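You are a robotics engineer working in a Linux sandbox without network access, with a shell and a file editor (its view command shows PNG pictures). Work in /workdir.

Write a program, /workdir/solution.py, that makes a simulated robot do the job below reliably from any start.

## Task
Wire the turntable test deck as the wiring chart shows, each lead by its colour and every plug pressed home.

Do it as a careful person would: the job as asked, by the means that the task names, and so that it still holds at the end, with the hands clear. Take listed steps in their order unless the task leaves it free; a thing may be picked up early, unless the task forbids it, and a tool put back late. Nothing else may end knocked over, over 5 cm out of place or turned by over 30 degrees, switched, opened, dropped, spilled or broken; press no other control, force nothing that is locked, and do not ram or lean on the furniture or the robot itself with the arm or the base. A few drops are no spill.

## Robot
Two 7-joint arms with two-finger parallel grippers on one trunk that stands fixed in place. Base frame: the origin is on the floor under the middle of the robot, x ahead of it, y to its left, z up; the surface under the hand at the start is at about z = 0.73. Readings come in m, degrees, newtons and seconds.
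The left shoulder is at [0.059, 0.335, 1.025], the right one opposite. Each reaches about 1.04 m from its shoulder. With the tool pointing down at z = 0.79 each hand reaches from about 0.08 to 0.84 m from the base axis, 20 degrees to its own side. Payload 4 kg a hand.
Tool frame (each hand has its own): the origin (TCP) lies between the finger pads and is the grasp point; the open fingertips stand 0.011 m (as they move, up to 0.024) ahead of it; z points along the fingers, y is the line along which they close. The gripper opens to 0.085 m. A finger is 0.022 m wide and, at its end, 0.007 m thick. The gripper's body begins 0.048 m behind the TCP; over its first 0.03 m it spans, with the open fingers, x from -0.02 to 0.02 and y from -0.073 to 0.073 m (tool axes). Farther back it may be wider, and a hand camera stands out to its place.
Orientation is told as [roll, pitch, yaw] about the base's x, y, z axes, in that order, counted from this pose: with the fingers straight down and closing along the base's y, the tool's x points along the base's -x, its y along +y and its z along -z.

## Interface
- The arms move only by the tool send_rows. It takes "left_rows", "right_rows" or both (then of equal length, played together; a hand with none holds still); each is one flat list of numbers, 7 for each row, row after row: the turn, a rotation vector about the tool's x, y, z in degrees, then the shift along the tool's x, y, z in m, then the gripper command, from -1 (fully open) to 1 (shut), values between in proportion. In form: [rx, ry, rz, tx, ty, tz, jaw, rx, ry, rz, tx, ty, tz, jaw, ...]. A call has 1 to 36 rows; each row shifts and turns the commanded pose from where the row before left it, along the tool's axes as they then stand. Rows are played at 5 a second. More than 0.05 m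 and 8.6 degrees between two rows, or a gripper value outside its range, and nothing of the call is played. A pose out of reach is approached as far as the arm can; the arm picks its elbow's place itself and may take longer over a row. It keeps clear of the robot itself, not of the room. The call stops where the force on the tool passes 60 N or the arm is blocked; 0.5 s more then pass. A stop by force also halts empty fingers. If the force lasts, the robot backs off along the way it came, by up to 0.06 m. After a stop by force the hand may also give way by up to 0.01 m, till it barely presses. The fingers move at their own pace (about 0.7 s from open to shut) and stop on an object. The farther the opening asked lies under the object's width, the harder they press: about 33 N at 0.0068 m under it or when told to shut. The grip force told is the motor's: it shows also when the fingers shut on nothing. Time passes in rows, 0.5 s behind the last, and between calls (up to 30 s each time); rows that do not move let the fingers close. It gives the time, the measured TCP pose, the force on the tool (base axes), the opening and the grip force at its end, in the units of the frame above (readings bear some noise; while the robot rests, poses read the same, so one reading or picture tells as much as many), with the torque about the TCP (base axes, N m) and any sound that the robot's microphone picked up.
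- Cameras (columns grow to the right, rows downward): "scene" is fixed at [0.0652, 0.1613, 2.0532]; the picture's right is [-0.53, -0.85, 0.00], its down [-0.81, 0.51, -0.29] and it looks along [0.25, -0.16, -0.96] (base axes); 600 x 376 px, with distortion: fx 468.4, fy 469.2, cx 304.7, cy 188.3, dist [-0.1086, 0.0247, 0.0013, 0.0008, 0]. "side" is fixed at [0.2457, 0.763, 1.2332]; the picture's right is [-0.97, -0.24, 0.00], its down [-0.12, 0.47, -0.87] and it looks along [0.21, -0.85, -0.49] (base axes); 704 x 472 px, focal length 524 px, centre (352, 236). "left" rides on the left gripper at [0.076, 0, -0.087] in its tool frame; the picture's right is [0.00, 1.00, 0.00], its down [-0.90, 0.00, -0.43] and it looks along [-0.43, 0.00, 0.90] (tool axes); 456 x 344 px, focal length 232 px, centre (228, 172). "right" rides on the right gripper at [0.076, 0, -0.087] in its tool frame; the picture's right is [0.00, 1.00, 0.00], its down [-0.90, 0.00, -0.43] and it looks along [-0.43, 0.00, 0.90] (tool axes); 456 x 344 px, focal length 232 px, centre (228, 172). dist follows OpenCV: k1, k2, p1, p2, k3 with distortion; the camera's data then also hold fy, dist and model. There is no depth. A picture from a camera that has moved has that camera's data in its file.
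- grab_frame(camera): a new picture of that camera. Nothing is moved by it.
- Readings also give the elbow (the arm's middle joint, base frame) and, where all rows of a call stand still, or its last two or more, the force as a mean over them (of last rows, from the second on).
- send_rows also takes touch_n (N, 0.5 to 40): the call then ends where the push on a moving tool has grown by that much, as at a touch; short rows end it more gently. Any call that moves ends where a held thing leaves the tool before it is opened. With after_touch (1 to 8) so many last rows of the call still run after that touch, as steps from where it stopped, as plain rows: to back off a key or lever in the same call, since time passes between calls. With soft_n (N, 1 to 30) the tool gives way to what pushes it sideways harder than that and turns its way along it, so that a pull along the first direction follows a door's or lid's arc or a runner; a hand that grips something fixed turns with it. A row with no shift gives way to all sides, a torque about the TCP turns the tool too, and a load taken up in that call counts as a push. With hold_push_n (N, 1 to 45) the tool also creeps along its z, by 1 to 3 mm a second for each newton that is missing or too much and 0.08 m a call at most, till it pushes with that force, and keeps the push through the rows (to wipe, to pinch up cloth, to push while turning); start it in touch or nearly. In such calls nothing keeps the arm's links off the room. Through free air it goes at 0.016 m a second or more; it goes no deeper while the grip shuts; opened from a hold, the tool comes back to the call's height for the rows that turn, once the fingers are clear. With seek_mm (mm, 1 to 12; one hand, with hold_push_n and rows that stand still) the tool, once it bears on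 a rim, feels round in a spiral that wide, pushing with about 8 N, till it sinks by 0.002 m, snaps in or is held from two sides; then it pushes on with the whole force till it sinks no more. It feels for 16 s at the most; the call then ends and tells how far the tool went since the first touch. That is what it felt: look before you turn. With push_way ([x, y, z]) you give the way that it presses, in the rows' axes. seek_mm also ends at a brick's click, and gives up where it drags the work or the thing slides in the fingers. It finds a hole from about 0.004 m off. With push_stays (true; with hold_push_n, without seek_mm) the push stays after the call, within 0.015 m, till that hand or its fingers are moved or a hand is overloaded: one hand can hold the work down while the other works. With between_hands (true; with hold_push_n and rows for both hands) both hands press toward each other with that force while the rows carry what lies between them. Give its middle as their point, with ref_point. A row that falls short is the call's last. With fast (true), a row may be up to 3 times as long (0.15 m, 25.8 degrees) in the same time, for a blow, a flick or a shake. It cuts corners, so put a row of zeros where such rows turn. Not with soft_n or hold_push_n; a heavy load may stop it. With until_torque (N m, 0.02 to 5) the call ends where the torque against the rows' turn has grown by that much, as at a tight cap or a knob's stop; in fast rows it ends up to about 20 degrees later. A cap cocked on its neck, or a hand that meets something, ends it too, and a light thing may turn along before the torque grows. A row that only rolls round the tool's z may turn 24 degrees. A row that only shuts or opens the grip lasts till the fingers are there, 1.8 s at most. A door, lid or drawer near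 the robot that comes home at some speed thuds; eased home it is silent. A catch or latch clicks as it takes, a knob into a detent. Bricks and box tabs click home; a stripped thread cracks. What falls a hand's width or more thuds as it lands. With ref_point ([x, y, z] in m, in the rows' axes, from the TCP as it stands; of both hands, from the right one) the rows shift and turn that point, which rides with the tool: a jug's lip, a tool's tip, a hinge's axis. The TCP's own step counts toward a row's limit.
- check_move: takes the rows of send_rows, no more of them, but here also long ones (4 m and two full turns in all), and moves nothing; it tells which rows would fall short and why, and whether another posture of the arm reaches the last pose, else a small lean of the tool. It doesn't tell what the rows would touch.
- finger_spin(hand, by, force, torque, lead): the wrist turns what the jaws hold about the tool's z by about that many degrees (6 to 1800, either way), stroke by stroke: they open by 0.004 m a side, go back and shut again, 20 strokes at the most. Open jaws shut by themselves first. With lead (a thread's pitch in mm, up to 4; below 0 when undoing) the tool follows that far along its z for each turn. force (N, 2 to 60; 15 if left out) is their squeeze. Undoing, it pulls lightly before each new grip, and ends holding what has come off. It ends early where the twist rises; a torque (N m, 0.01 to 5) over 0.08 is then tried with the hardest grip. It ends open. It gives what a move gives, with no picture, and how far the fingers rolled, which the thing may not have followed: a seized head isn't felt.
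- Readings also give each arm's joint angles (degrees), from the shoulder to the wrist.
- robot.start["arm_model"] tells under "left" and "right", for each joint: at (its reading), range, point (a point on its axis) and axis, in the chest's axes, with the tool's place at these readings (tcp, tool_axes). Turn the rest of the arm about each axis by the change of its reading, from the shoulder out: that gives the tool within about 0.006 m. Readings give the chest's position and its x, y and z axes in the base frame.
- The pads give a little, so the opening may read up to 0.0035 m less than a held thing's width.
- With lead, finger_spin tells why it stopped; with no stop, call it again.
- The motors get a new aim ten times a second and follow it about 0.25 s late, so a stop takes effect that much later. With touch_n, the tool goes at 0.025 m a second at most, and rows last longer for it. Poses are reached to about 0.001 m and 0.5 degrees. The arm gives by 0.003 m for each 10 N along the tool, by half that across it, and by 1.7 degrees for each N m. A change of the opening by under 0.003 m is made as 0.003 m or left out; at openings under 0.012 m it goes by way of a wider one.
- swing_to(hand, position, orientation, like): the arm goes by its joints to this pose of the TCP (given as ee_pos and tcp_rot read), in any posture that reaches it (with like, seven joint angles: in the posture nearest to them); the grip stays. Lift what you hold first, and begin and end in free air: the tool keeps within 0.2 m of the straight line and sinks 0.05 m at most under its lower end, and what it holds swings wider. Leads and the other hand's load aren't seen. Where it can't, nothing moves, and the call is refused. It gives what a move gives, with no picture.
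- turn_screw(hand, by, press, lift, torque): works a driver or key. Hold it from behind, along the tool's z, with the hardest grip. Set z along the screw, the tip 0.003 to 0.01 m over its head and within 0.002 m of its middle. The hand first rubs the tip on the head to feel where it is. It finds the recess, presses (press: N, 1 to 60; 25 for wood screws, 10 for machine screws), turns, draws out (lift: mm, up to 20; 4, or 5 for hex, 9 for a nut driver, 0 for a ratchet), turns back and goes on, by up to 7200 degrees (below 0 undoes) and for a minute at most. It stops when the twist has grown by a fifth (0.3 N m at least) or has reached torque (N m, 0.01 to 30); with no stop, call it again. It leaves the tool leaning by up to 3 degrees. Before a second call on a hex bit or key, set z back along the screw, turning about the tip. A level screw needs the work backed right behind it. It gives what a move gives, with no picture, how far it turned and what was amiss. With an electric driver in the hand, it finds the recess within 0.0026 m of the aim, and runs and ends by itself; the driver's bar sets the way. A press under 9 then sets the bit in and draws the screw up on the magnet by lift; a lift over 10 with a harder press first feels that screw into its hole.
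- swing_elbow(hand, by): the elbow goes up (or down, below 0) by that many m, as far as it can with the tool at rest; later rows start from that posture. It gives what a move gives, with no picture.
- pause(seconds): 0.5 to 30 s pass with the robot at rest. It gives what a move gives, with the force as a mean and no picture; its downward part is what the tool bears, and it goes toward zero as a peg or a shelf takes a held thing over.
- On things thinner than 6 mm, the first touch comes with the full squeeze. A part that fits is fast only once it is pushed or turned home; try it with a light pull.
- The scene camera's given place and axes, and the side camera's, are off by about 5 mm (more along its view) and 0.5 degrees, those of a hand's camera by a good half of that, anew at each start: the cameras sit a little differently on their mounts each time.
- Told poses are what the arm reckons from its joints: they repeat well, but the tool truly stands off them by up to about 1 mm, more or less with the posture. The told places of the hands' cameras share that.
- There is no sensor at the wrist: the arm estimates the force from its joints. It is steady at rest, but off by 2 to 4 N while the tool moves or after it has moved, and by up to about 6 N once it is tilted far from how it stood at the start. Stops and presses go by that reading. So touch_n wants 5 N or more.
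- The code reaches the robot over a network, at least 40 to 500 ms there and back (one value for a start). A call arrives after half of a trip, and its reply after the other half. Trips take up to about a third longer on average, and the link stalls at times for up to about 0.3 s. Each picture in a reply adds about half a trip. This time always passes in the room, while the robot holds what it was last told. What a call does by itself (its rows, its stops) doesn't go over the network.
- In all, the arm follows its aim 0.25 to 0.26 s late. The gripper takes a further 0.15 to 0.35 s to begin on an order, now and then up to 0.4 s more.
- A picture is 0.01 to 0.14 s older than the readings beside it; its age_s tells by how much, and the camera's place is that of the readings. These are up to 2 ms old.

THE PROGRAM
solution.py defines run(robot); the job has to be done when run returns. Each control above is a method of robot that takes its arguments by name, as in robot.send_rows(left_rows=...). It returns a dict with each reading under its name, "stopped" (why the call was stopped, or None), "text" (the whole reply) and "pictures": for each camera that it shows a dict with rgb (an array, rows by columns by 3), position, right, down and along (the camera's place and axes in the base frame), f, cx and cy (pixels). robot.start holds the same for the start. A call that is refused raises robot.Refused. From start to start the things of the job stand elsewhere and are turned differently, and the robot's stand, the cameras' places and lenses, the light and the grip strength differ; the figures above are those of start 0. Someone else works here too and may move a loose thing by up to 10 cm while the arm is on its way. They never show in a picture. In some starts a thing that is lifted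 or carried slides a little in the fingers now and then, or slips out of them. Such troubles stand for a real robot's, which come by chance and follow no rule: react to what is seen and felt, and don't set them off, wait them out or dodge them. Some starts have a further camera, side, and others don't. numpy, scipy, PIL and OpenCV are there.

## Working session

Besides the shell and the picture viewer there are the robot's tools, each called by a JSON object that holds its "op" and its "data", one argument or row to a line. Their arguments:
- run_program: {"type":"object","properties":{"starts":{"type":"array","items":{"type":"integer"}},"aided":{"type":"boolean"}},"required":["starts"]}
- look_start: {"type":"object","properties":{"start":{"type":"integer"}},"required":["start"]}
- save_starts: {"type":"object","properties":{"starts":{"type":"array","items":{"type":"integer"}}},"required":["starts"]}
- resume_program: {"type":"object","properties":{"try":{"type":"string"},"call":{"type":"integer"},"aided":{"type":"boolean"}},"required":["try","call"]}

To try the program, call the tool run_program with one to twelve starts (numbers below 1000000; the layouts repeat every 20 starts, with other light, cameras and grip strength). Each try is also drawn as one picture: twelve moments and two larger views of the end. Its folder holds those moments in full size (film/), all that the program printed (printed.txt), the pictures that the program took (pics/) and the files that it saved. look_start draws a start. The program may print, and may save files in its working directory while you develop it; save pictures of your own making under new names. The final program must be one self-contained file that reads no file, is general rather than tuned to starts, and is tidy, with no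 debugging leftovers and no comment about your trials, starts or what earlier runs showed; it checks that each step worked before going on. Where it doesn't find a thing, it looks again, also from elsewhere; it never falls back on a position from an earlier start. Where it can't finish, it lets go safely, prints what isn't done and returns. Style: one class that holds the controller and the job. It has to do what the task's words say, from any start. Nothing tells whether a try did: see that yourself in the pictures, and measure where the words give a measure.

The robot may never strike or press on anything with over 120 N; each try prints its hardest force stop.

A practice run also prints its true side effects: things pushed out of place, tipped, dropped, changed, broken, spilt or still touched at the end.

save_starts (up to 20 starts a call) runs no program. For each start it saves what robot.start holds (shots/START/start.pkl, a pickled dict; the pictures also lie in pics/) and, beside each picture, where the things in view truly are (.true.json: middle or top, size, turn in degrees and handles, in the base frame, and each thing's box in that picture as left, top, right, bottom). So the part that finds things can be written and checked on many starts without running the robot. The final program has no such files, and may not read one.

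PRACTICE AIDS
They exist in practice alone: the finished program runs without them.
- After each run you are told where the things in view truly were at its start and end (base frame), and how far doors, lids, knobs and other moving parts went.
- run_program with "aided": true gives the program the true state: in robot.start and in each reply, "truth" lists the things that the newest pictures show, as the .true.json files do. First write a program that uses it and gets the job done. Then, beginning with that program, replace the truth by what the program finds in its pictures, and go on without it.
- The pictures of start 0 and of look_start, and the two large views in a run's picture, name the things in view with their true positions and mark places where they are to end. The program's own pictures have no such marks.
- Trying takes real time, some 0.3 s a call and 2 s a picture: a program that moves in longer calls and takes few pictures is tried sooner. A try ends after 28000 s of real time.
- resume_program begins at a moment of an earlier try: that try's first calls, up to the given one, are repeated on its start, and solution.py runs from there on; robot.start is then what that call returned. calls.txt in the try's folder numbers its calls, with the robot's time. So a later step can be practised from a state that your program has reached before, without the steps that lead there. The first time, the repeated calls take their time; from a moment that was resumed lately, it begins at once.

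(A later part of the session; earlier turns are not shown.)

{"op": "run_program", "data": {
  "starts": [6,7,8,9,10,15],
  "aided": true
}}

```text
start 6: the program ran to its end; ended at 1272 s after 624 calls; force stops 0; side effects: none; picture: runs/018_start6/film.png
truly, at the start (base frame, m): black lead middle [0.383, -0.099, 0.733]; black plug middle [0.317, -0.033, 0.736], turned -92.0 degrees; black plug middle [0.316, -0.077, 0.736], turned -92.0 degrees; red lead middle [0.391, 0.262, 0.733]; red plug middle [0.321, 0.325, 0.736], turned -119.0 degrees; red plug middle [0.3, 0.286, 0.736], turned -119.0 degrees; yellow lead middle [0.419, 0.201, 0.734]; yellow plug middle [0.349, 0.212, 0.736], turned -115.0 degrees; yellow plug middle [0.33, 0.172, 0.736], turned -115.0 degrees; blue lead middle [0.535, -0.307, 0.733]; blue plug middle [0.444, -0.286, 0.736], turned -89.0 degrees; blue plug middle [0.444, -0.33, 0.736], turned -89.0 degrees; scrap tray middle [0.469, 0.565, 0.742], turned -90.0 degrees; display lens middle [0.369, -0.4, 0.737], turned -85.0 degrees; wiring chart middle [0.774, -0.022, 0.863], turned -100.0 degrees; backing plate middle [0.554, -0.505, 0.736], turned -88.0 degrees
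truly, at the end (base frame, m): black lead middle [0.491, 0.128, 0.819]; black plug middle [0.544, 0.158, 0.767], turned -74.0 degrees; black plug middle [0.454, 0.155, 0.767], turned -1.0 degrees; red lead middle [0.52, 0.082, 0.796]; red plug middle [0.527, 0.005, 0.767], turned -75.0 degrees; red plug middle [0.544, 0.086, 0.767], turned -76.0 degrees; yellow lead middle [0.469, -0.021, 0.783]; yellow plug middle [0.454, -0.075, 0.767], turned -121.0 degrees; yellow plug middle [0.527, -0.035, 0.767], turned -30.0 degrees; blue lead middle [0.488, 0.082, 0.819]; blue plug middle [0.454, 0.115, 0.767], turned 120.0 degrees; blue plug middle [0.454, 0.026, 0.767], turned -149.0 degrees; circuit board middle [0.369, -0.535, 0.742], turned -92.0 degrees; rack hook middle [0.442, 0.712, 0.762], turned -90.0 degrees; scrap tray middle [0.469, 0.565, 0.742], turned -90.0 degrees; display lens middle [0.369, -0.4, 0.737], turned -85.0 degrees
Looking again: the deck could not be looked at.
The deck is wired as the chart shows.

start 7: the program ran to its end; ended at 1706 s after 932 calls; force stops 0; side effects: none; picture: runs/018_start7/film.png
truly, at the start (base frame, m): black lead middle [0.391, -0.251, 0.733]; black plug middle [0.328, -0.182, 0.736], turned -125.0 degrees; black plug middle [0.303, -0.219, 0.736], turned -122.0 degrees; red lead middle [0.499, 0.363, 0.733]; red plug middle [0.406, 0.374, 0.736], turned -83.0 degrees; red plug middle [0.411, 0.331, 0.736], turned -83.0 degrees; yellow lead middle [0.352, 0.139, 0.742]; yellow plug middle [0.307, 0.133, 0.736], turned -113.0 degrees; yellow plug middle [0.29, 0.092, 0.736], turned -113.0 degrees; blue lead middle [0.354, -0.258, 0.734]; blue plug middle [0.266, -0.291, 0.736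], turned -55.0 degrees; blue plug middle [0.29, -0.328, 0.736], turned -56.0 degrees; wiring chart middle [0.683, -0.047, 0.863], turned -106.0 degrees; display lens middle [0.319, -0.45, 0.737], turned -85.0 degrees
truly, at the end (base frame, m): black lead middle [0.455, 0.098, 0.78]; black plug middle [0.404, 0.106, 0.767], turned 0.0 degrees; black plug middle [0.494, 0.108, 0.767], turned -179.0 degrees; red lead middle [0.524, -0.024, 0.823]; red plug middle [0.494, 0.037, 0.767], turned 150.0 degrees; red plug middle [0.477, -0.045, 0.767], turned -92.0 degrees; yellow lead middle [0.407, -0.095, 0.785]; yellow plug middle [0.404, -0.125, 0.767], turned -75.0 degrees; yellow plug middle [0.477, -0.085, 0.767], turned 0.0 degrees; blue lead middle [0.443, 0.012, 0.83]; blue plug middle [0.404, 0.066, 0.767], turned -164.0 degrees; blue plug middle [0.404, -0.025, 0.767], turned -90.0 degrees; circuit board middle [0.319, -0.585, 0.742], turned -92.0 degrees; rack hook middle [0.392, 0.662, 0.762], turned -90.0 degrees; display lens middle [0.319, -0.45, 0.737], turned -85.0 degrees; scrap tray middle [0.419, 0.515, 0.742], turned -90.0 degrees
The black lead needs another go: the socket is out of reach.
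The black lead needs another go: the right hand fell short.
The black lead needs another go: the plug did not go home in L.
The black lead needs another go: the plug no longer lies where it was seen.
The black lead needs another go: the plug no longer lies where it was seen.
The black lead needs another go: the socket is out of reach.
Looking again: the deck could not be looked at.
Looking again: the deck could not be looked at.
Looking again: the deck could not be looked at.
Looking again: the deck could not be looked at.
Looking again: the deck could not be looked at.
Looking again: the deck could not be looked at.
The deck is wired as the chart shows.

start 8: the program ran to its end; ended at 1606 s after 746 calls; force stops 0; side effects: none; picture: runs/018_start8/film.png
truly, at the start (base frame, m): black lead middle [0.384, -0.163, 0.738]; black plug middle [0.324, -0.093, 0.736], turned -93.0 degrees; black plug middle [0.322, -0.137, 0.736], turned -93.0 degrees; red lead middle [0.509, 0.332, 0.733]; red plug middle [0.418, 0.353, 0.736], turned -89.0 degrees; red plug middle [0.418, 0.309, 0.736], turned -89.0 degrees; yellow lead middle [0.551, 0.208, 0.733]; yellow plug middle [0.467, 0.23, 0.736], turned -88.0 degrees; yellow plug middle [0.469, 0.186, 0.736], turned -88.0 degrees; blue lead middle [0.37, -0.29, 0.733]; blue plug middle [0.285, -0.249, 0.736], turned -102.0 degrees; blue plug middle [0.276, -0.292, 0.736], turned -102.0 degrees; wiring chart middle [0.673, 0.04, 0.863], turned -94.0 degrees; display lens middle [0.319, -0.45, 0.737], turned -85.0 degrees
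truly, at the end (base frame, m): black lead middle [0.467, 0.066, 0.806]; black plug middle [0.404, 0.105, 0.767], turned 60.0 degrees; black plug middle [0.494, 0.108, 0.767], turned -137.0 degrees; red lead middle [0.524, -0.011, 0.822]; red plug middle [0.477, -0.045, 0.767], turned -103.0 degrees; red plug middle [0.494, 0.036, 0.767], turned -59.0 degrees; yellow lead middle [0.445, -0.09, 0.841]; yellow plug middle [0.477, -0.085, 0.767], turned -27.0 degrees; yellow plug middle [0.404, -0.124, 0.768], turned -176.0 degrees; blue lead middle [0.403, 0.043, 0.78]; blue plug middle [0.404, -0.025, 0.767], turned -90.0 degrees; blue plug middle [0.404, 0.065, 0.767], turned -30.0 degrees; circuit board middle [0.319, -0.585, 0.742], turned -92.0 degrees; rack hook middle [0.392, 0.662, 0.762], turned -90.0 degrees; display lens middle [0.319, -0.45, 0.737], turned -85.0 degrees; scrap tray middle [0.419, 0.515, 0.742], turned -90.0 degrees
Looking again: the deck could not be looked at.
Looking again: the deck could not be looked at.
Looking again: the deck could not be looked at.
The blue lead needs another go: the right hand fell short.
The blue lead needs another go: the right hand fell short.
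Looking again: the deck could not be looked at.
Looking again: the deck could not be looked at.
Looking again: the deck could not be looked at.
Not done: the blue plug is not home in N.

start 9: the program ran to its end; ended at 1124 s after 553 calls; force stops 0; side effects: none; picture: runs/018_start9/film.png
truly, at the start (base frame, m): black lead middle [0.341, -0.164, 0.733]; black plug middle [0.281, -0.088, 0.736], turned -111.0 degrees; black plug middle [0.265, -0.129, 0.736], turned -111.0 degrees; red lead middle [0.537, 0.275, 0.733]; red plug middle [0.469, 0.307, 0.736], turned -114.0 degrees; red plug middle [0.451, 0.267, 0.736], turned -114.0 degrees; yellow lead middle [0.383, 0.178, 0.733]; yellow plug middle [0.29, 0.172, 0.736], turned -72.0 degrees; yellow plug middle [0.303, 0.13, 0.736], turned -72.0 degrees; blue lead middle [0.491, -0.344, 0.733]; blue plug middle [0.4, -0.321, 0.736], turned -90.0 degrees; blue plug middle [0.4, -0.365, 0.736], turned -90.0 degrees; wiring chart middle [0.669, 0.091, 0.863], turned -90.0 degrees; scrap tray middle [0.419, 0.515, 0.742], turned -90.0 degrees
truly, at the end (base frame, m): black lead middle [0.466, 0.14, 0.793]; black plug middle [0.493, 0.108, 0.767], turned -76.0 degrees; black plug middle [0.404, 0.105, 0.767], turned 30.0 degrees; red lead middle [0.47, 0.029, 0.79]; red plug middle [0.477, -0.045, 0.767], turned -89.0 degrees; red plug middle [0.494, 0.036, 0.767], turned -15.0 degrees; yellow lead middle [0.42, -0.051, 0.797]; yellow plug middle [0.404, -0.125, 0.767], turned 103.0 degrees; yellow plug middle [0.477, -0.085, 0.767], turned 2.0 degrees; blue lead middle [0.436, 0.014, 0.834]; blue plug middle [0.404, -0.025, 0.767], turned -165.0 degrees; blue plug middle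 [0.404, 0.065, 0.767], turned -59.0 degrees; circuit board middle [0.319, -0.585, 0.742], turned -92.0 degrees; rack hook middle [0.392, 0.662, 0.762], turned -90.0 degrees; display lens middle [0.319, -0.45, 0.737], turned -85.0 degrees; scrap tray middle [0.419, 0.515, 0.742], turned -90.0 degrees
Looking again: the deck could not be looked at.
Looking again: the deck could not be looked at.
Looking again: the deck could not be looked at.
The deck is wired as the chart shows.

start 10: the program ran to its end; ended at 1127 s after 633 calls; force stops 0; side effects: none; picture: runs/018_start10/film.png
truly, at the start (base frame, m): black lead middle [0.439, -0.222, 0.733]; black plug middle [0.347, -0.191, 0.736], turned -79.0 degrees; black plug middle [0.356, -0.234, 0.736], turned -79.0 degrees; red lead middle [0.551, 0.323, 0.733]; red plug middle [0.457, 0.324, 0.736], turned -77.0 degrees; red plug middle [0.467, 0.281, 0.736], turned -77.0 degrees; yellow lead middle [0.628, 0.144, 0.733]; yellow plug middle [0.535, 0.159, 0.736], turned -85.0 degrees; yellow plug middle [0.539, 0.115, 0.736], turned -86.0 degrees; blue lead middle [0.563, -0.373, 0.733]; blue plug middle [0.47, -0.369, 0.736], turned -79.0 degrees; blue plug middle [0.478, -0.412, 0.736], turned -79.0 degrees; display lens middle [0.419, -0.5, 0.737], turned -85.0 degrees; wiring chart middle [0.773, -0.114, 0.863], turned -105.0 degrees
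truly, at the end (base frame, m): black lead middle [0.572, 0.084, 0.791]; black plug middle [0.504, 0.055, 0.767], turned 133.0 degrees; black plug middle [0.594, 0.058, 0.767], turned -60.0 degrees; red lead middle [0.622, -0.054, 0.826]; red plug middle [0.577, -0.095, 0.767], turned -88.0 degrees; red plug middle [0.594, -0.014, 0.767], turned -59.0 degrees; yellow lead middle [0.539, -0.113, 0.803]; yellow plug middle [0.577, -0.135, 0.767], turned -57.0 degrees; yellow plug middle [0.504, -0.175, 0.767], turned 59.0 degrees; blue lead middle [0.543, -0.029, 0.821]; blue plug middle [0.504, -0.075, 0.767], turned -134.0 degrees; blue plug middle [0.504, 0.015, 0.767], turned -76.0 degrees; circuit board middle [0.419, -0.635, 0.742], turned -92.0 degrees; display lens middle [0.419, -0.5, 0.737], turned -85.0 degrees; rack hook middle [0.492, 0.612, 0.762], turned -90.0 degrees; charred cover middle [0.539, 0.72, 0.762], turned -90.0 degrees
The deck is wired as the chart shows.

start 15: the program ran to its end; ended at 1177 s after 570 calls; force stops 0; side effects: none; picture: runs/018_start15/film.png
truly, at the start (base frame, m): black lead middle [0.605, -0.222, 0.733]; black plug middle [0.512, -0.234, 0.736], turned -69.0 degrees; black plug middle [0.528, -0.275, 0.736], turned -69.0 degrees; red lead middle [0.586, 0.345, 0.733]; red plug middle [0.494, 0.36, 0.736], turned -86.0 degrees; red plug middle [0.497, 0.316, 0.736], turned -86.0 degrees; yellow lead middle [0.426, 0.171, 0.733]; yellow plug middle [0.357, 0.227, 0.736], turned -126.0 degrees; yellow plug middle [0.332, 0.191, 0.736], turned -126.0 degrees; blue lead middle [0.455, -0.336, 0.733]; blue plug middle [0.365, -0.309, 0.736], turned -93.0 degrees; blue plug middle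 [0.363, -0.353, 0.736], turned -93.0 degrees; wiring chart middle [0.769, 0.073, 0.863], turned -94.0 degrees; scrap tray middle [0.469, 0.515, 0.742], turned -90.0 degrees; display lens middle [0.369, -0.45, 0.737], turned -85.0 degrees; cable tie carton middle [0.889, 0.38, 0.75], turned -94.0 degrees
truly, at the end (base frame, m): black lead middle [0.513, 0.07, 0.796]; black plug middle [0.544, 0.108, 0.767], turned -136.0 degrees; black plug middle [0.454, 0.105, 0.767], turned -1.0 degrees; red lead middle [0.564, -0.002, 0.779]; red plug middle [0.527, -0.045, 0.767], turned -72.0 degrees; red plug middle [0.544, 0.036, 0.767], turned -74.0 degrees; yellow lead middle [0.466, -0.063, 0.802]; yellow plug middle [0.454, -0.125, 0.767], turned -58.0 degrees; yellow plug middle [0.527, -0.085, 0.767], turned 32.0 degrees; blue lead middle [0.479, 0.038, 0.804]; blue plug middle [0.454, 0.065, 0.767], turned 29.0 degrees; blue plug middle [0.454, -0.025, 0.767], turned -154.0 degrees; circuit board middle [0.369, -0.585, 0.742], turned -92.0 degrees; rack hook middle [0.442, 0.662, 0.762], turned -90.0 degrees; display lens middle [0.369, -0.45, 0.737], turned -85.0 degrees; scrap tray middle [0.469, 0.515, 0.742], turned -90.0 degrees
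The yellow lead needs another go: the left hand fell short.
The deck is wired as the chart shows.
```

```bash
cd /workdir && wc -l dev/core.py dev/aid.py && ls runs | tail -20 && cat tmp/lg.sh && sed -n 1,330p dev/core.py
```

```text
 1320 dev/core.py
   40 dev/aid.py
 1360 total
009_start1
010_start0
010_start1
010_start2
010_start3
010_start4
010_start5
011_start2
012_start2
013_start2
014_start2
015_start1
016_start2
017_start3
018_start10
018_start15
018_start6
018_start7
018_start8
018_start9
#!/bin/bash
# compact log
grep -E "${2:- plan | insert |press|inhand|TROUBLE|relay|unplug|inspect}" $1/log.txt | sed 's/np.float64//g; s/  */ /g; s/it sank and bears again, or is held from two sides; the comm.*snap/sank snap/' | cut -c1-${3:-150}
"""Wires the turntable test deck as its chart shows.

A pose is (x, y, z, pitch, yaw) in metres and degrees; the fingers always close along a level line.
A plug is (x, y, z, dip, yaw) of its body's middle: at dip 0 and yaw 0 its pin points at the robot,
at dip 90 it points down.  The slant of a grip is the angle between the fingers and the plug.
"""
from collections import Counter
from itertools import combinations
from types import SimpleNamespace

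import cv2
import numpy as np
from scipy.optimize import least_squares
from scipy.spatial.transform import Rotation

SIDES = {"left": 1, "right": -1}
TOOL_DOWN = np.diag([-1.0, 1.0, -1.0])
CAMERA = np.array([0.076, 0.0, -0.087])
FINGER_HEEL = np.array([-0.011, 0.0, 0.024])
WIDE = 0.085
FREE_ROWS = 198
PARKED = {"left": np.array([0.205, 0.63, 1.0, 0, 76]), "right": np.array([0.205, -0.63, 1.0, 0, -76])}
PARKED_JOINTS = [-113.0, 17.0, -62.0, 105.0, 16.0, 70.0, 150.0]

TABLE = 0.730
TRAVEL = 0.97
DECK_TOP = 0.742
BENCH_EDGE = 0.245
DECK_HALF = (0.090, 0.1475)
SOCKET_TOP = 0.758
SOCKETS = {"L": (-0.045, 0.115), "N": (-0.045, 0.075), "B": (-0.045, -0.015),
           "A": (-0.045, -0.115), "IN": (0.045, 0.118), "OUT": (0.045, 0.046),
           "COM": (0.0277, -0.035), "NO": (0.0277, -0.075), "NC": (0.0277, -0.115)}
ROUND_PARTS = [(-0.045, -0.065, 0.025, 0.760), (-0.034, -0.065, 0.004, 0.771), (0.045, 0.082, 0.011, 0.766)]
SQUARE_PARTS = [(-0.045, 0.095, 0.010, 0.010, 0.754), (0.070, -0.075, 0.018, 0.008, 0.760)]
CHART_HALF_WIDTH, CHART_DEPTH, CHART_HEIGHT, CHART_RUN = 0.21, 0.193, 0.265, 0.16
CHART_SCALE, CHART_MIDDLE = 1.25, 0.136

COLOURS = ("red", "yellow", "blue", "black")
BODY, THICK, PIN = 0.026, 0.012, 0.010
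TRAIL, TOUCHDOWN, CROSSING = 0.20, 0.29, 0.89
SLANTS = (52, 45, 58, 64, 39)

MAP_CORNER, MAP_CELL, MAP_SHAPE = np.array([0.10, -0.75]), 0.002, (450, 750)


class Trouble(Exception):
    """A step did not work; the job looks again and goes on from what it sees."""


class DeckWiring:
    def __init__(self, robot):
        self.robot = robot
        self.reading = robot.start
        self.arms = {hand: self.arm_model(hand) for hand in SIDES}
        self.aim, self.pose = {}, {}
        for hand in SIDES:
            self.resume(hand, 0.0)
        self.jaw = dict.fromkeys(SIDES, -1.0)
        self.mount = {hand: np.zeros(6) for hand in SIDES}
        self.deck = self.chart = None
        self.wiring = {}
        self.seated = {}
        self.lying = {}
        self.cords = {}
        self.things = np.zeros(MAP_SHAPE, bool)
        self.tried = Counter()
        self.load = None
        self.popped = False
        self.parked = dict.fromkeys(SIDES, np.radians(PARKED_JOINTS))
        self.cells = np.moveaxis(np.indices(MAP_SHAPE), 0, -1) * MAP_CELL + MAP_CORNER
        self.hull = self.hand_hull()
        self.plug_model = self.plug_hull()
        self.bench, self.bench_colour = None, {}

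    # ---- geometry

    @staticmethod
    def turn(pose):
        """The tool's axes at a pose."""
        cp, cy = np.cos(np.radians(pose[3:5]))
        sp, sy = np.sin(np.radians(pose[3:5]))
        return np.array([[-cy * cp, -sy, -cy * sp], [-sy * cp, cy, -sy * sp], [sp, 0.0, -cp]])

    @staticmethod
    def placed(frame, points):
        """Points given in a level frame (x, y, yaw in radians), in the base frame."""
        c, s = np.cos(frame[2]), np.sin(frame[2])
        return np.asarray(points) @ np.array([[c, s, 0], [-s, c, 0], [0, 0, 1]]) + [frame[0], frame[1], 0]

    @staticmethod
    def raised(pose, by):
        return pose + np.array([0, 0, by, 0, 0])

    @staticmethod
    def wrapped(angle):
        return (angle + 180) % 360 - 180

    @staticmethod
    def steps(start, ways, stride, swing):
        """The poses along straight legs through the given ones."""
        poses = []
        for way in ways:
            leg = way - start
            count = int(np.ceil(max(np.linalg.norm(leg[:3]) / stride, np.hypot(*leg[3:]) / swing, 1e-6)))
            poses += [start + leg * (i + 1) / count for i in range(count)]
            start = way
        return poses

    def socket(self, name):
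        return self.placed(self.deck, [*SOCKETS[name], SOCKET_TOP])

    def over_deck(self, point):
        local = self.placed((0, 0, -self.deck[2]), point - [self.deck[0], self.deck[1], 0])
        return bool(np.all(np.abs(local[:2]) < DECK_HALF))

    def pointing(self, plug):
        return self.turn(plug * [1, 1, 1, -1, 1])[:, 0]

    @staticmethod
    def nominal_hold(slant):
        """Where a plug's middle sits in the tool: the fingers end short of its front and underside."""
        s, c = np.sin(np.radians(slant)), np.cos(np.radians(slant))
        middle = FINGER_HEEL + 0.005 * np.array([c, 0, -s]) + (0.022 * s + 0.0025 - BODY / 2) * np.array([s, 0, c])
        return SimpleNamespace(slant=slant, middle=middle)

    def holding(self, plug, hold):
        """The tool's pose that puts a held plug at the given place."""
        pose = np.array([0, 0, 0, 90 - hold.slant - plug[3], plug[4]])
        pose[:3] = plug[:3] - self.turn(pose) @ hold.middle
        return pose

    def upright(self, name, yaw, lift=0.0):
        """A plug standing in a socket, or that far over its seat."""
        return np.array([*(self.socket(name) + [0, 0, BODY / 2 + lift]), 90, yaw])

    # ---- room and clearance

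    @staticmethod
    def hand_hull():
        """Points on one finger (from its inner face), and on the rest of the hand."""
        def block(x, y, z, pitch):
            axes = [np.linspace(a, b, int(np.ceil(abs(b - a) / pitch)) + 1) for a, b in (x, y, z)]
            grid = np.stack(np.meshgrid(*axes, indexing="ij"), -1)
            skin = np.ones(grid.shape[:3], bool)
            skin[1:-1, 1:-1, 1:-1] = False
            return grid[skin] / 1000

        def tube(radius, first, last):
            angle, z = np.meshgrid(np.radians(np.arange(0, 360, 20)), np.arange(first, last - 1, -15))
            return np.stack([radius * np.cos(angle), radius * np.sin(angle), z], -1).reshape(-1, 3) / 1000

        finger = np.vstack([block((-11, 11), (0, 7), (-14, 24), 4), block((-8, 8), (7, 15), (-14, 16), 5),
                            block((-14, 14), (0, 33), (-30, -12), 7)])
        body = np.vstack([block((-20, 20), (-70, 70), (-78, -48), 10), block((-57, -33), (-19, 19), (-108, -82), 8),
                          block((66, 96), (-15, 15), (-113, -84), 8), block((37, 78), (-47, 47), (-152, -127), 12),
                          tube(38, -78, -255), tube(55, -260, -365)])
        return finger, body

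    @staticmethod
    def plug_hull():
        """The corners of a plug's body and cone, with x towards its pin."""
        body = [(x * BODY / 2, y * THICK / 2, z * THICK / 2) for x in (-1, 1) for y in (-1, 1) for z in (-1, 1)]
        cone = [(x, radius * np.cos(angle), radius * np.sin(angle)) for x, radius in ((-0.012, 0.004), (-0.026, 0.002))
                for angle in np.radians(range(0, 360, 45))]
        return np.array(body), np.array(cone)

    def map_bench(self):
        """Keeps a grid of points where the bench top is bare."""
        bare = (self.height_map().wide < TABLE + 0.001) & (self.cells[..., 0] > self.deck[0] - BENCH_EDGE + 0.01)
        points = self.cells[::6, ::6][bare[::6, ::6]]
        self.bench = np.c_[points, np.full(len(points), TABLE)]

    def height_map(self, but=None):
        """Heights of all that is rigid, without the lying plug that is to be taken."""
        heights = np.where(self.things, TABLE + 0.03, TABLE).astype(np.float32)

        def local(frame):
            c, s = np.cos(frame[2]), np.sin(frame[2])
            offset = self.cells - frame[:2]
            return offset @ [c, s], offset @ [-s, c]

        def rise(where, top):
            np.maximum(heights, np.where(where, top, 0), out=heights)

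        if self.deck is not None:
            x, y = local(self.deck)
            sockets = [(*at, 0.010, 0.010, SOCKET_TOP) for at in SOCKETS.values()]
            for px, py, hx, hy, top in [(0, 0, *DECK_HALF, DECK_TOP)] + SQUARE_PARTS + sockets:
                rise((abs(x - px) < hx + 0.002) & (abs(y - py) < hy + 0.002), top)
            for px, py, radius, top in ROUND_PARTS:
                rise(np.hypot(x - px, y - py) < radius + 0.002, top)
            for name in self.seated:
                for radius, top in ((0.010, SOCKET_TOP + BODY), (0.005, SOCKET_TOP + BODY + 0.016)):
                    rise(np.hypot(x - SOCKETS[name][0], y - SOCKETS[name][1]) < radius, top)
        if self.chart is not None:
            x, y = local(self.chart)
            rise((x > -0.015) & (x < CHART_DEPTH + 0.015) & (abs(y) < CHART_HALF_WIDTH + 0.015),
                 TABLE + np.minimum((x + 0.02) / CHART_RUN, 1.04) * CHART_HEIGHT)
        for plugs in self.lying.values():
            for plug in plugs:
                if but is None or np.linalg.norm(plug[:3] - but[:3]) > 0.010:
                    x, y = local([plug[0], plug[1], np.radians(plug[4])])
                    rise((abs(x) < 0.020) & (abs(y) < 0.0075), plug[2] + THICK / 2)
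        return SimpleNamespace(near=heights, wide=cv2.dilate(heights, np.ones((5, 5), np.uint8)))

    @staticmethod
    def cell_values(grid, points):
        index = np.rint((points[..., :2] - MAP_CORNER) / MAP_CELL).astype(int)
        return grid[np.clip(index[..., 0], 0, MAP_SHAPE[0] - 1), np.clip(index[..., 1], 0, MAP_SHAPE[1] - 1)]

    def hand_points(self, pose, gap):
        finger = self.hull[0] + [0, gap / 2, 0]
        axes = self.turn(pose)
        return np.vstack([finger, finger * [1, -1, 1]]) @ axes.T + pose[:3], self.hull[1] @ axes.T + pose[:3]

    def is_clear(self, room, pose, gap):
        fingers, body = self.hand_points(pose, gap)
        return bool(np.min(fingers[:, 2] - self.cell_values(room.near, fingers)) > -0.0005
                    and np.min(body[:, 2] - self.cell_values(room.wide, body)) > 0.004)

    def brushing(self, pose, gap):
        """How much of the hand is among the cords that rise from the seated plugs."""
        points = np.vstack(self.hand_points(pose, gap))
        cost = 0.0
        for name in self.seated:
            offset = points - self.socket(name)
            cost += np.sum(np.exp(-(np.hypot(offset[:, 0], offset[:, 1]) / 0.025) ** 2) * (offset[:, 2] < 0.10))
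        return cost / 40

    # ---- arm model

    def arm_model(self, hand):
        start = self.robot.start
        model = start["arm_model"][hand]
        chest, origin = np.array(start["chest axes"]).T, np.array(start["chest position"])
        axes = np.array(model["axis"]) @ chest.T
        return SimpleNamespace(zero=np.radians(model["at"]), points=np.array(model["point"]) @ chest.T + origin,
                               axes=axes / np.linalg.norm(axes, axis=1, keepdims=True),
                               tcp=chest @ model["tcp"] + origin, tool=chest @ np.array(model["tool_axes"]).T,
                               limits=np.radians(model["range"]).T + np.radians([[2], [-2]]))

    def joints(self, hand):
        return np.radians(self.reading[f"{hand}_joint angles"])

    def chain(self, hand, joints):
        """The tool's place and axes, and the joints' places and axes."""
        arm = self.arms[hand]
        turn, shift = np.eye(3), np.zeros(3)
        points, axes = np.empty((7, 3)), np.empty((7, 3))
        for i, angle in enumerate(joints - arm.zero):
            points[i], axes[i] = turn @ arm.points[i] + shift, turn @ arm.axes[i]
            turn = turn @ cv2.Rodrigues(arm.axes[i] * angle)[0]
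            shift = points[i] - turn @ arm.points[i]
        return turn @ arm.tcp + shift, turn @ arm.tool, points, axes

    def rehearse(self, hand, joints, start, ways, room, gap):
        """Follows a path with the arm's model; gives the last joint angles and the strain, or None."""
        low, high = self.arms[hand].limits
        strain = 0.0
        for pose in self.steps(start, ways, 0.04, 10):
            if not self.is_clear(room, pose, gap):
                return None
            wanted = self.turn(pose)
            for _ in range(6):
                tcp, tool, points, axes = self.chain(hand, joints)
                miss = np.r_[pose[:3] - tcp, cv2.Rodrigues(wanted @ tool.T)[0].ravel()]
                if np.abs(miss).max() < 0.002:
                    break
                jacobian = np.vstack([np.cross(axes, tcp - points).T, axes.T])
                free = np.ones(7)
                for _ in range(2):
                    usable = jacobian * free
                    change = usable.T @ np.linalg.solve(usable @ usable.T + 1e-5 * np.eye(6), miss)
                    free[((joints >= high) & (change > 0)) | ((joints <= low) & (change < 0))] = 0
                joints = np.clip(joints + change / max(1, np.abs(change).max() / 0.4), low, high)
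            else:
                return None
            elbow = points[3]
            forearm = np.linspace(elbow, points[5], 8)
            from_mast = min(np.hypot(*point[:2]) for point in forearm)
            from_other = min(np.hypot(*(point - PARKED[hand][:3] * [1, -1, 1])[:2]) for point in (tcp, points[5]))
            above = np.min(forearm[:, 2] - self.cell_values(room.wide, forearm))
            if elbow[2] < 1.08 or from_mast < 0.11 or from_other < 0.2 or above < 0.08:
                return None
            margin = np.degrees(np.minimum(joints - low, high - joints).min())
            strain = max(strain, max(0, 1 - margin / 8) + max(0, 1.2 - elbow[2]) * 10 + max(0, 0.17 - from_mast) * 20
                         + max(0, 1 - abs(np.degrees(joints[5])) / 15) + max(0, 1 - np.degrees(joints[3]) / 30) * 3)
        return joints, strain

    # ---- motion

    def measured(self, hand):
        turn = Rotation.from_euler("xyz", self.reading[f"{hand}_tcp_rot"], degrees=True).as_matrix()
        return np.array(self.reading[f"{hand}_ee_pos"]), turn @ TOOL_DOWN

    def resume(self, hand, near_yaw):
        """Takes the measured pose as the commanded one."""
        place, axes = self.aim[hand] = self.measured(hand)
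        yaw = np.degrees(np.arctan2(-axes[0, 1], axes[1, 1]))
        self.pose[hand] = np.array([*place, np.degrees(np.arctan2(axes[2, 0], -axes[2, 2])),
                                    near_yaw + self.wrapped(yaw - near_yaw)])

    def send(self, hand, rows, **options):
        self.reading = self.robot.send_rows(**{f"{hand}_rows": [float(v) for row in rows for v in row]}, **options)
        self.popped |= self.heard("pop")
        if self.reading.get("heard"): self.note("heard", self.reading["heard"])
        if "out of reach" in self.reading["text"]: self.note("outofreach", [l for l in self.reading["text"].split("\n") if "out of reach" in l])
        if self.reading["stopped"] or "out of reach" in self.reading["text"]:
            self.resume(hand, self.pose[hand][4])
        return not self.reading["stopped"]

    def heard(self, sound):
        return sound in str(self.reading.get("heard"))

    def rows_through(self, aim, poses, jaw):
        rows = []
        for pose in poses:
            axes = self.turn(pose)
            rows.append([*np.degrees(cv2.Rodrigues(aim[1].T @ axes)[0].ravel()), *aim[1].T @ (pose[:3] - aim[0]), jaw])
            aim = pose[:3], axes
        return rows

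    def move(self, hand, *ways, stride=0.04, swing=7.5, **options):
        """Goes through the poses; tells whether it got to the last one without a stop."""
        poses = self.steps(self.pose[hand], ways, stride, swing) + [ways[-1]]
        level = self.turn(self.pose[hand])
        roll = np.degrees(cv2.Rodrigues(self.aim[hand][1].T @ level)[0].ravel())
        count = int(np.linalg.norm(roll) > 1) * int(np.ceil(np.linalg.norm(roll) / 8))
        rows = [[*roll / count, 0, 0, 0, self.jaw[hand]] for _ in range(count)]
```

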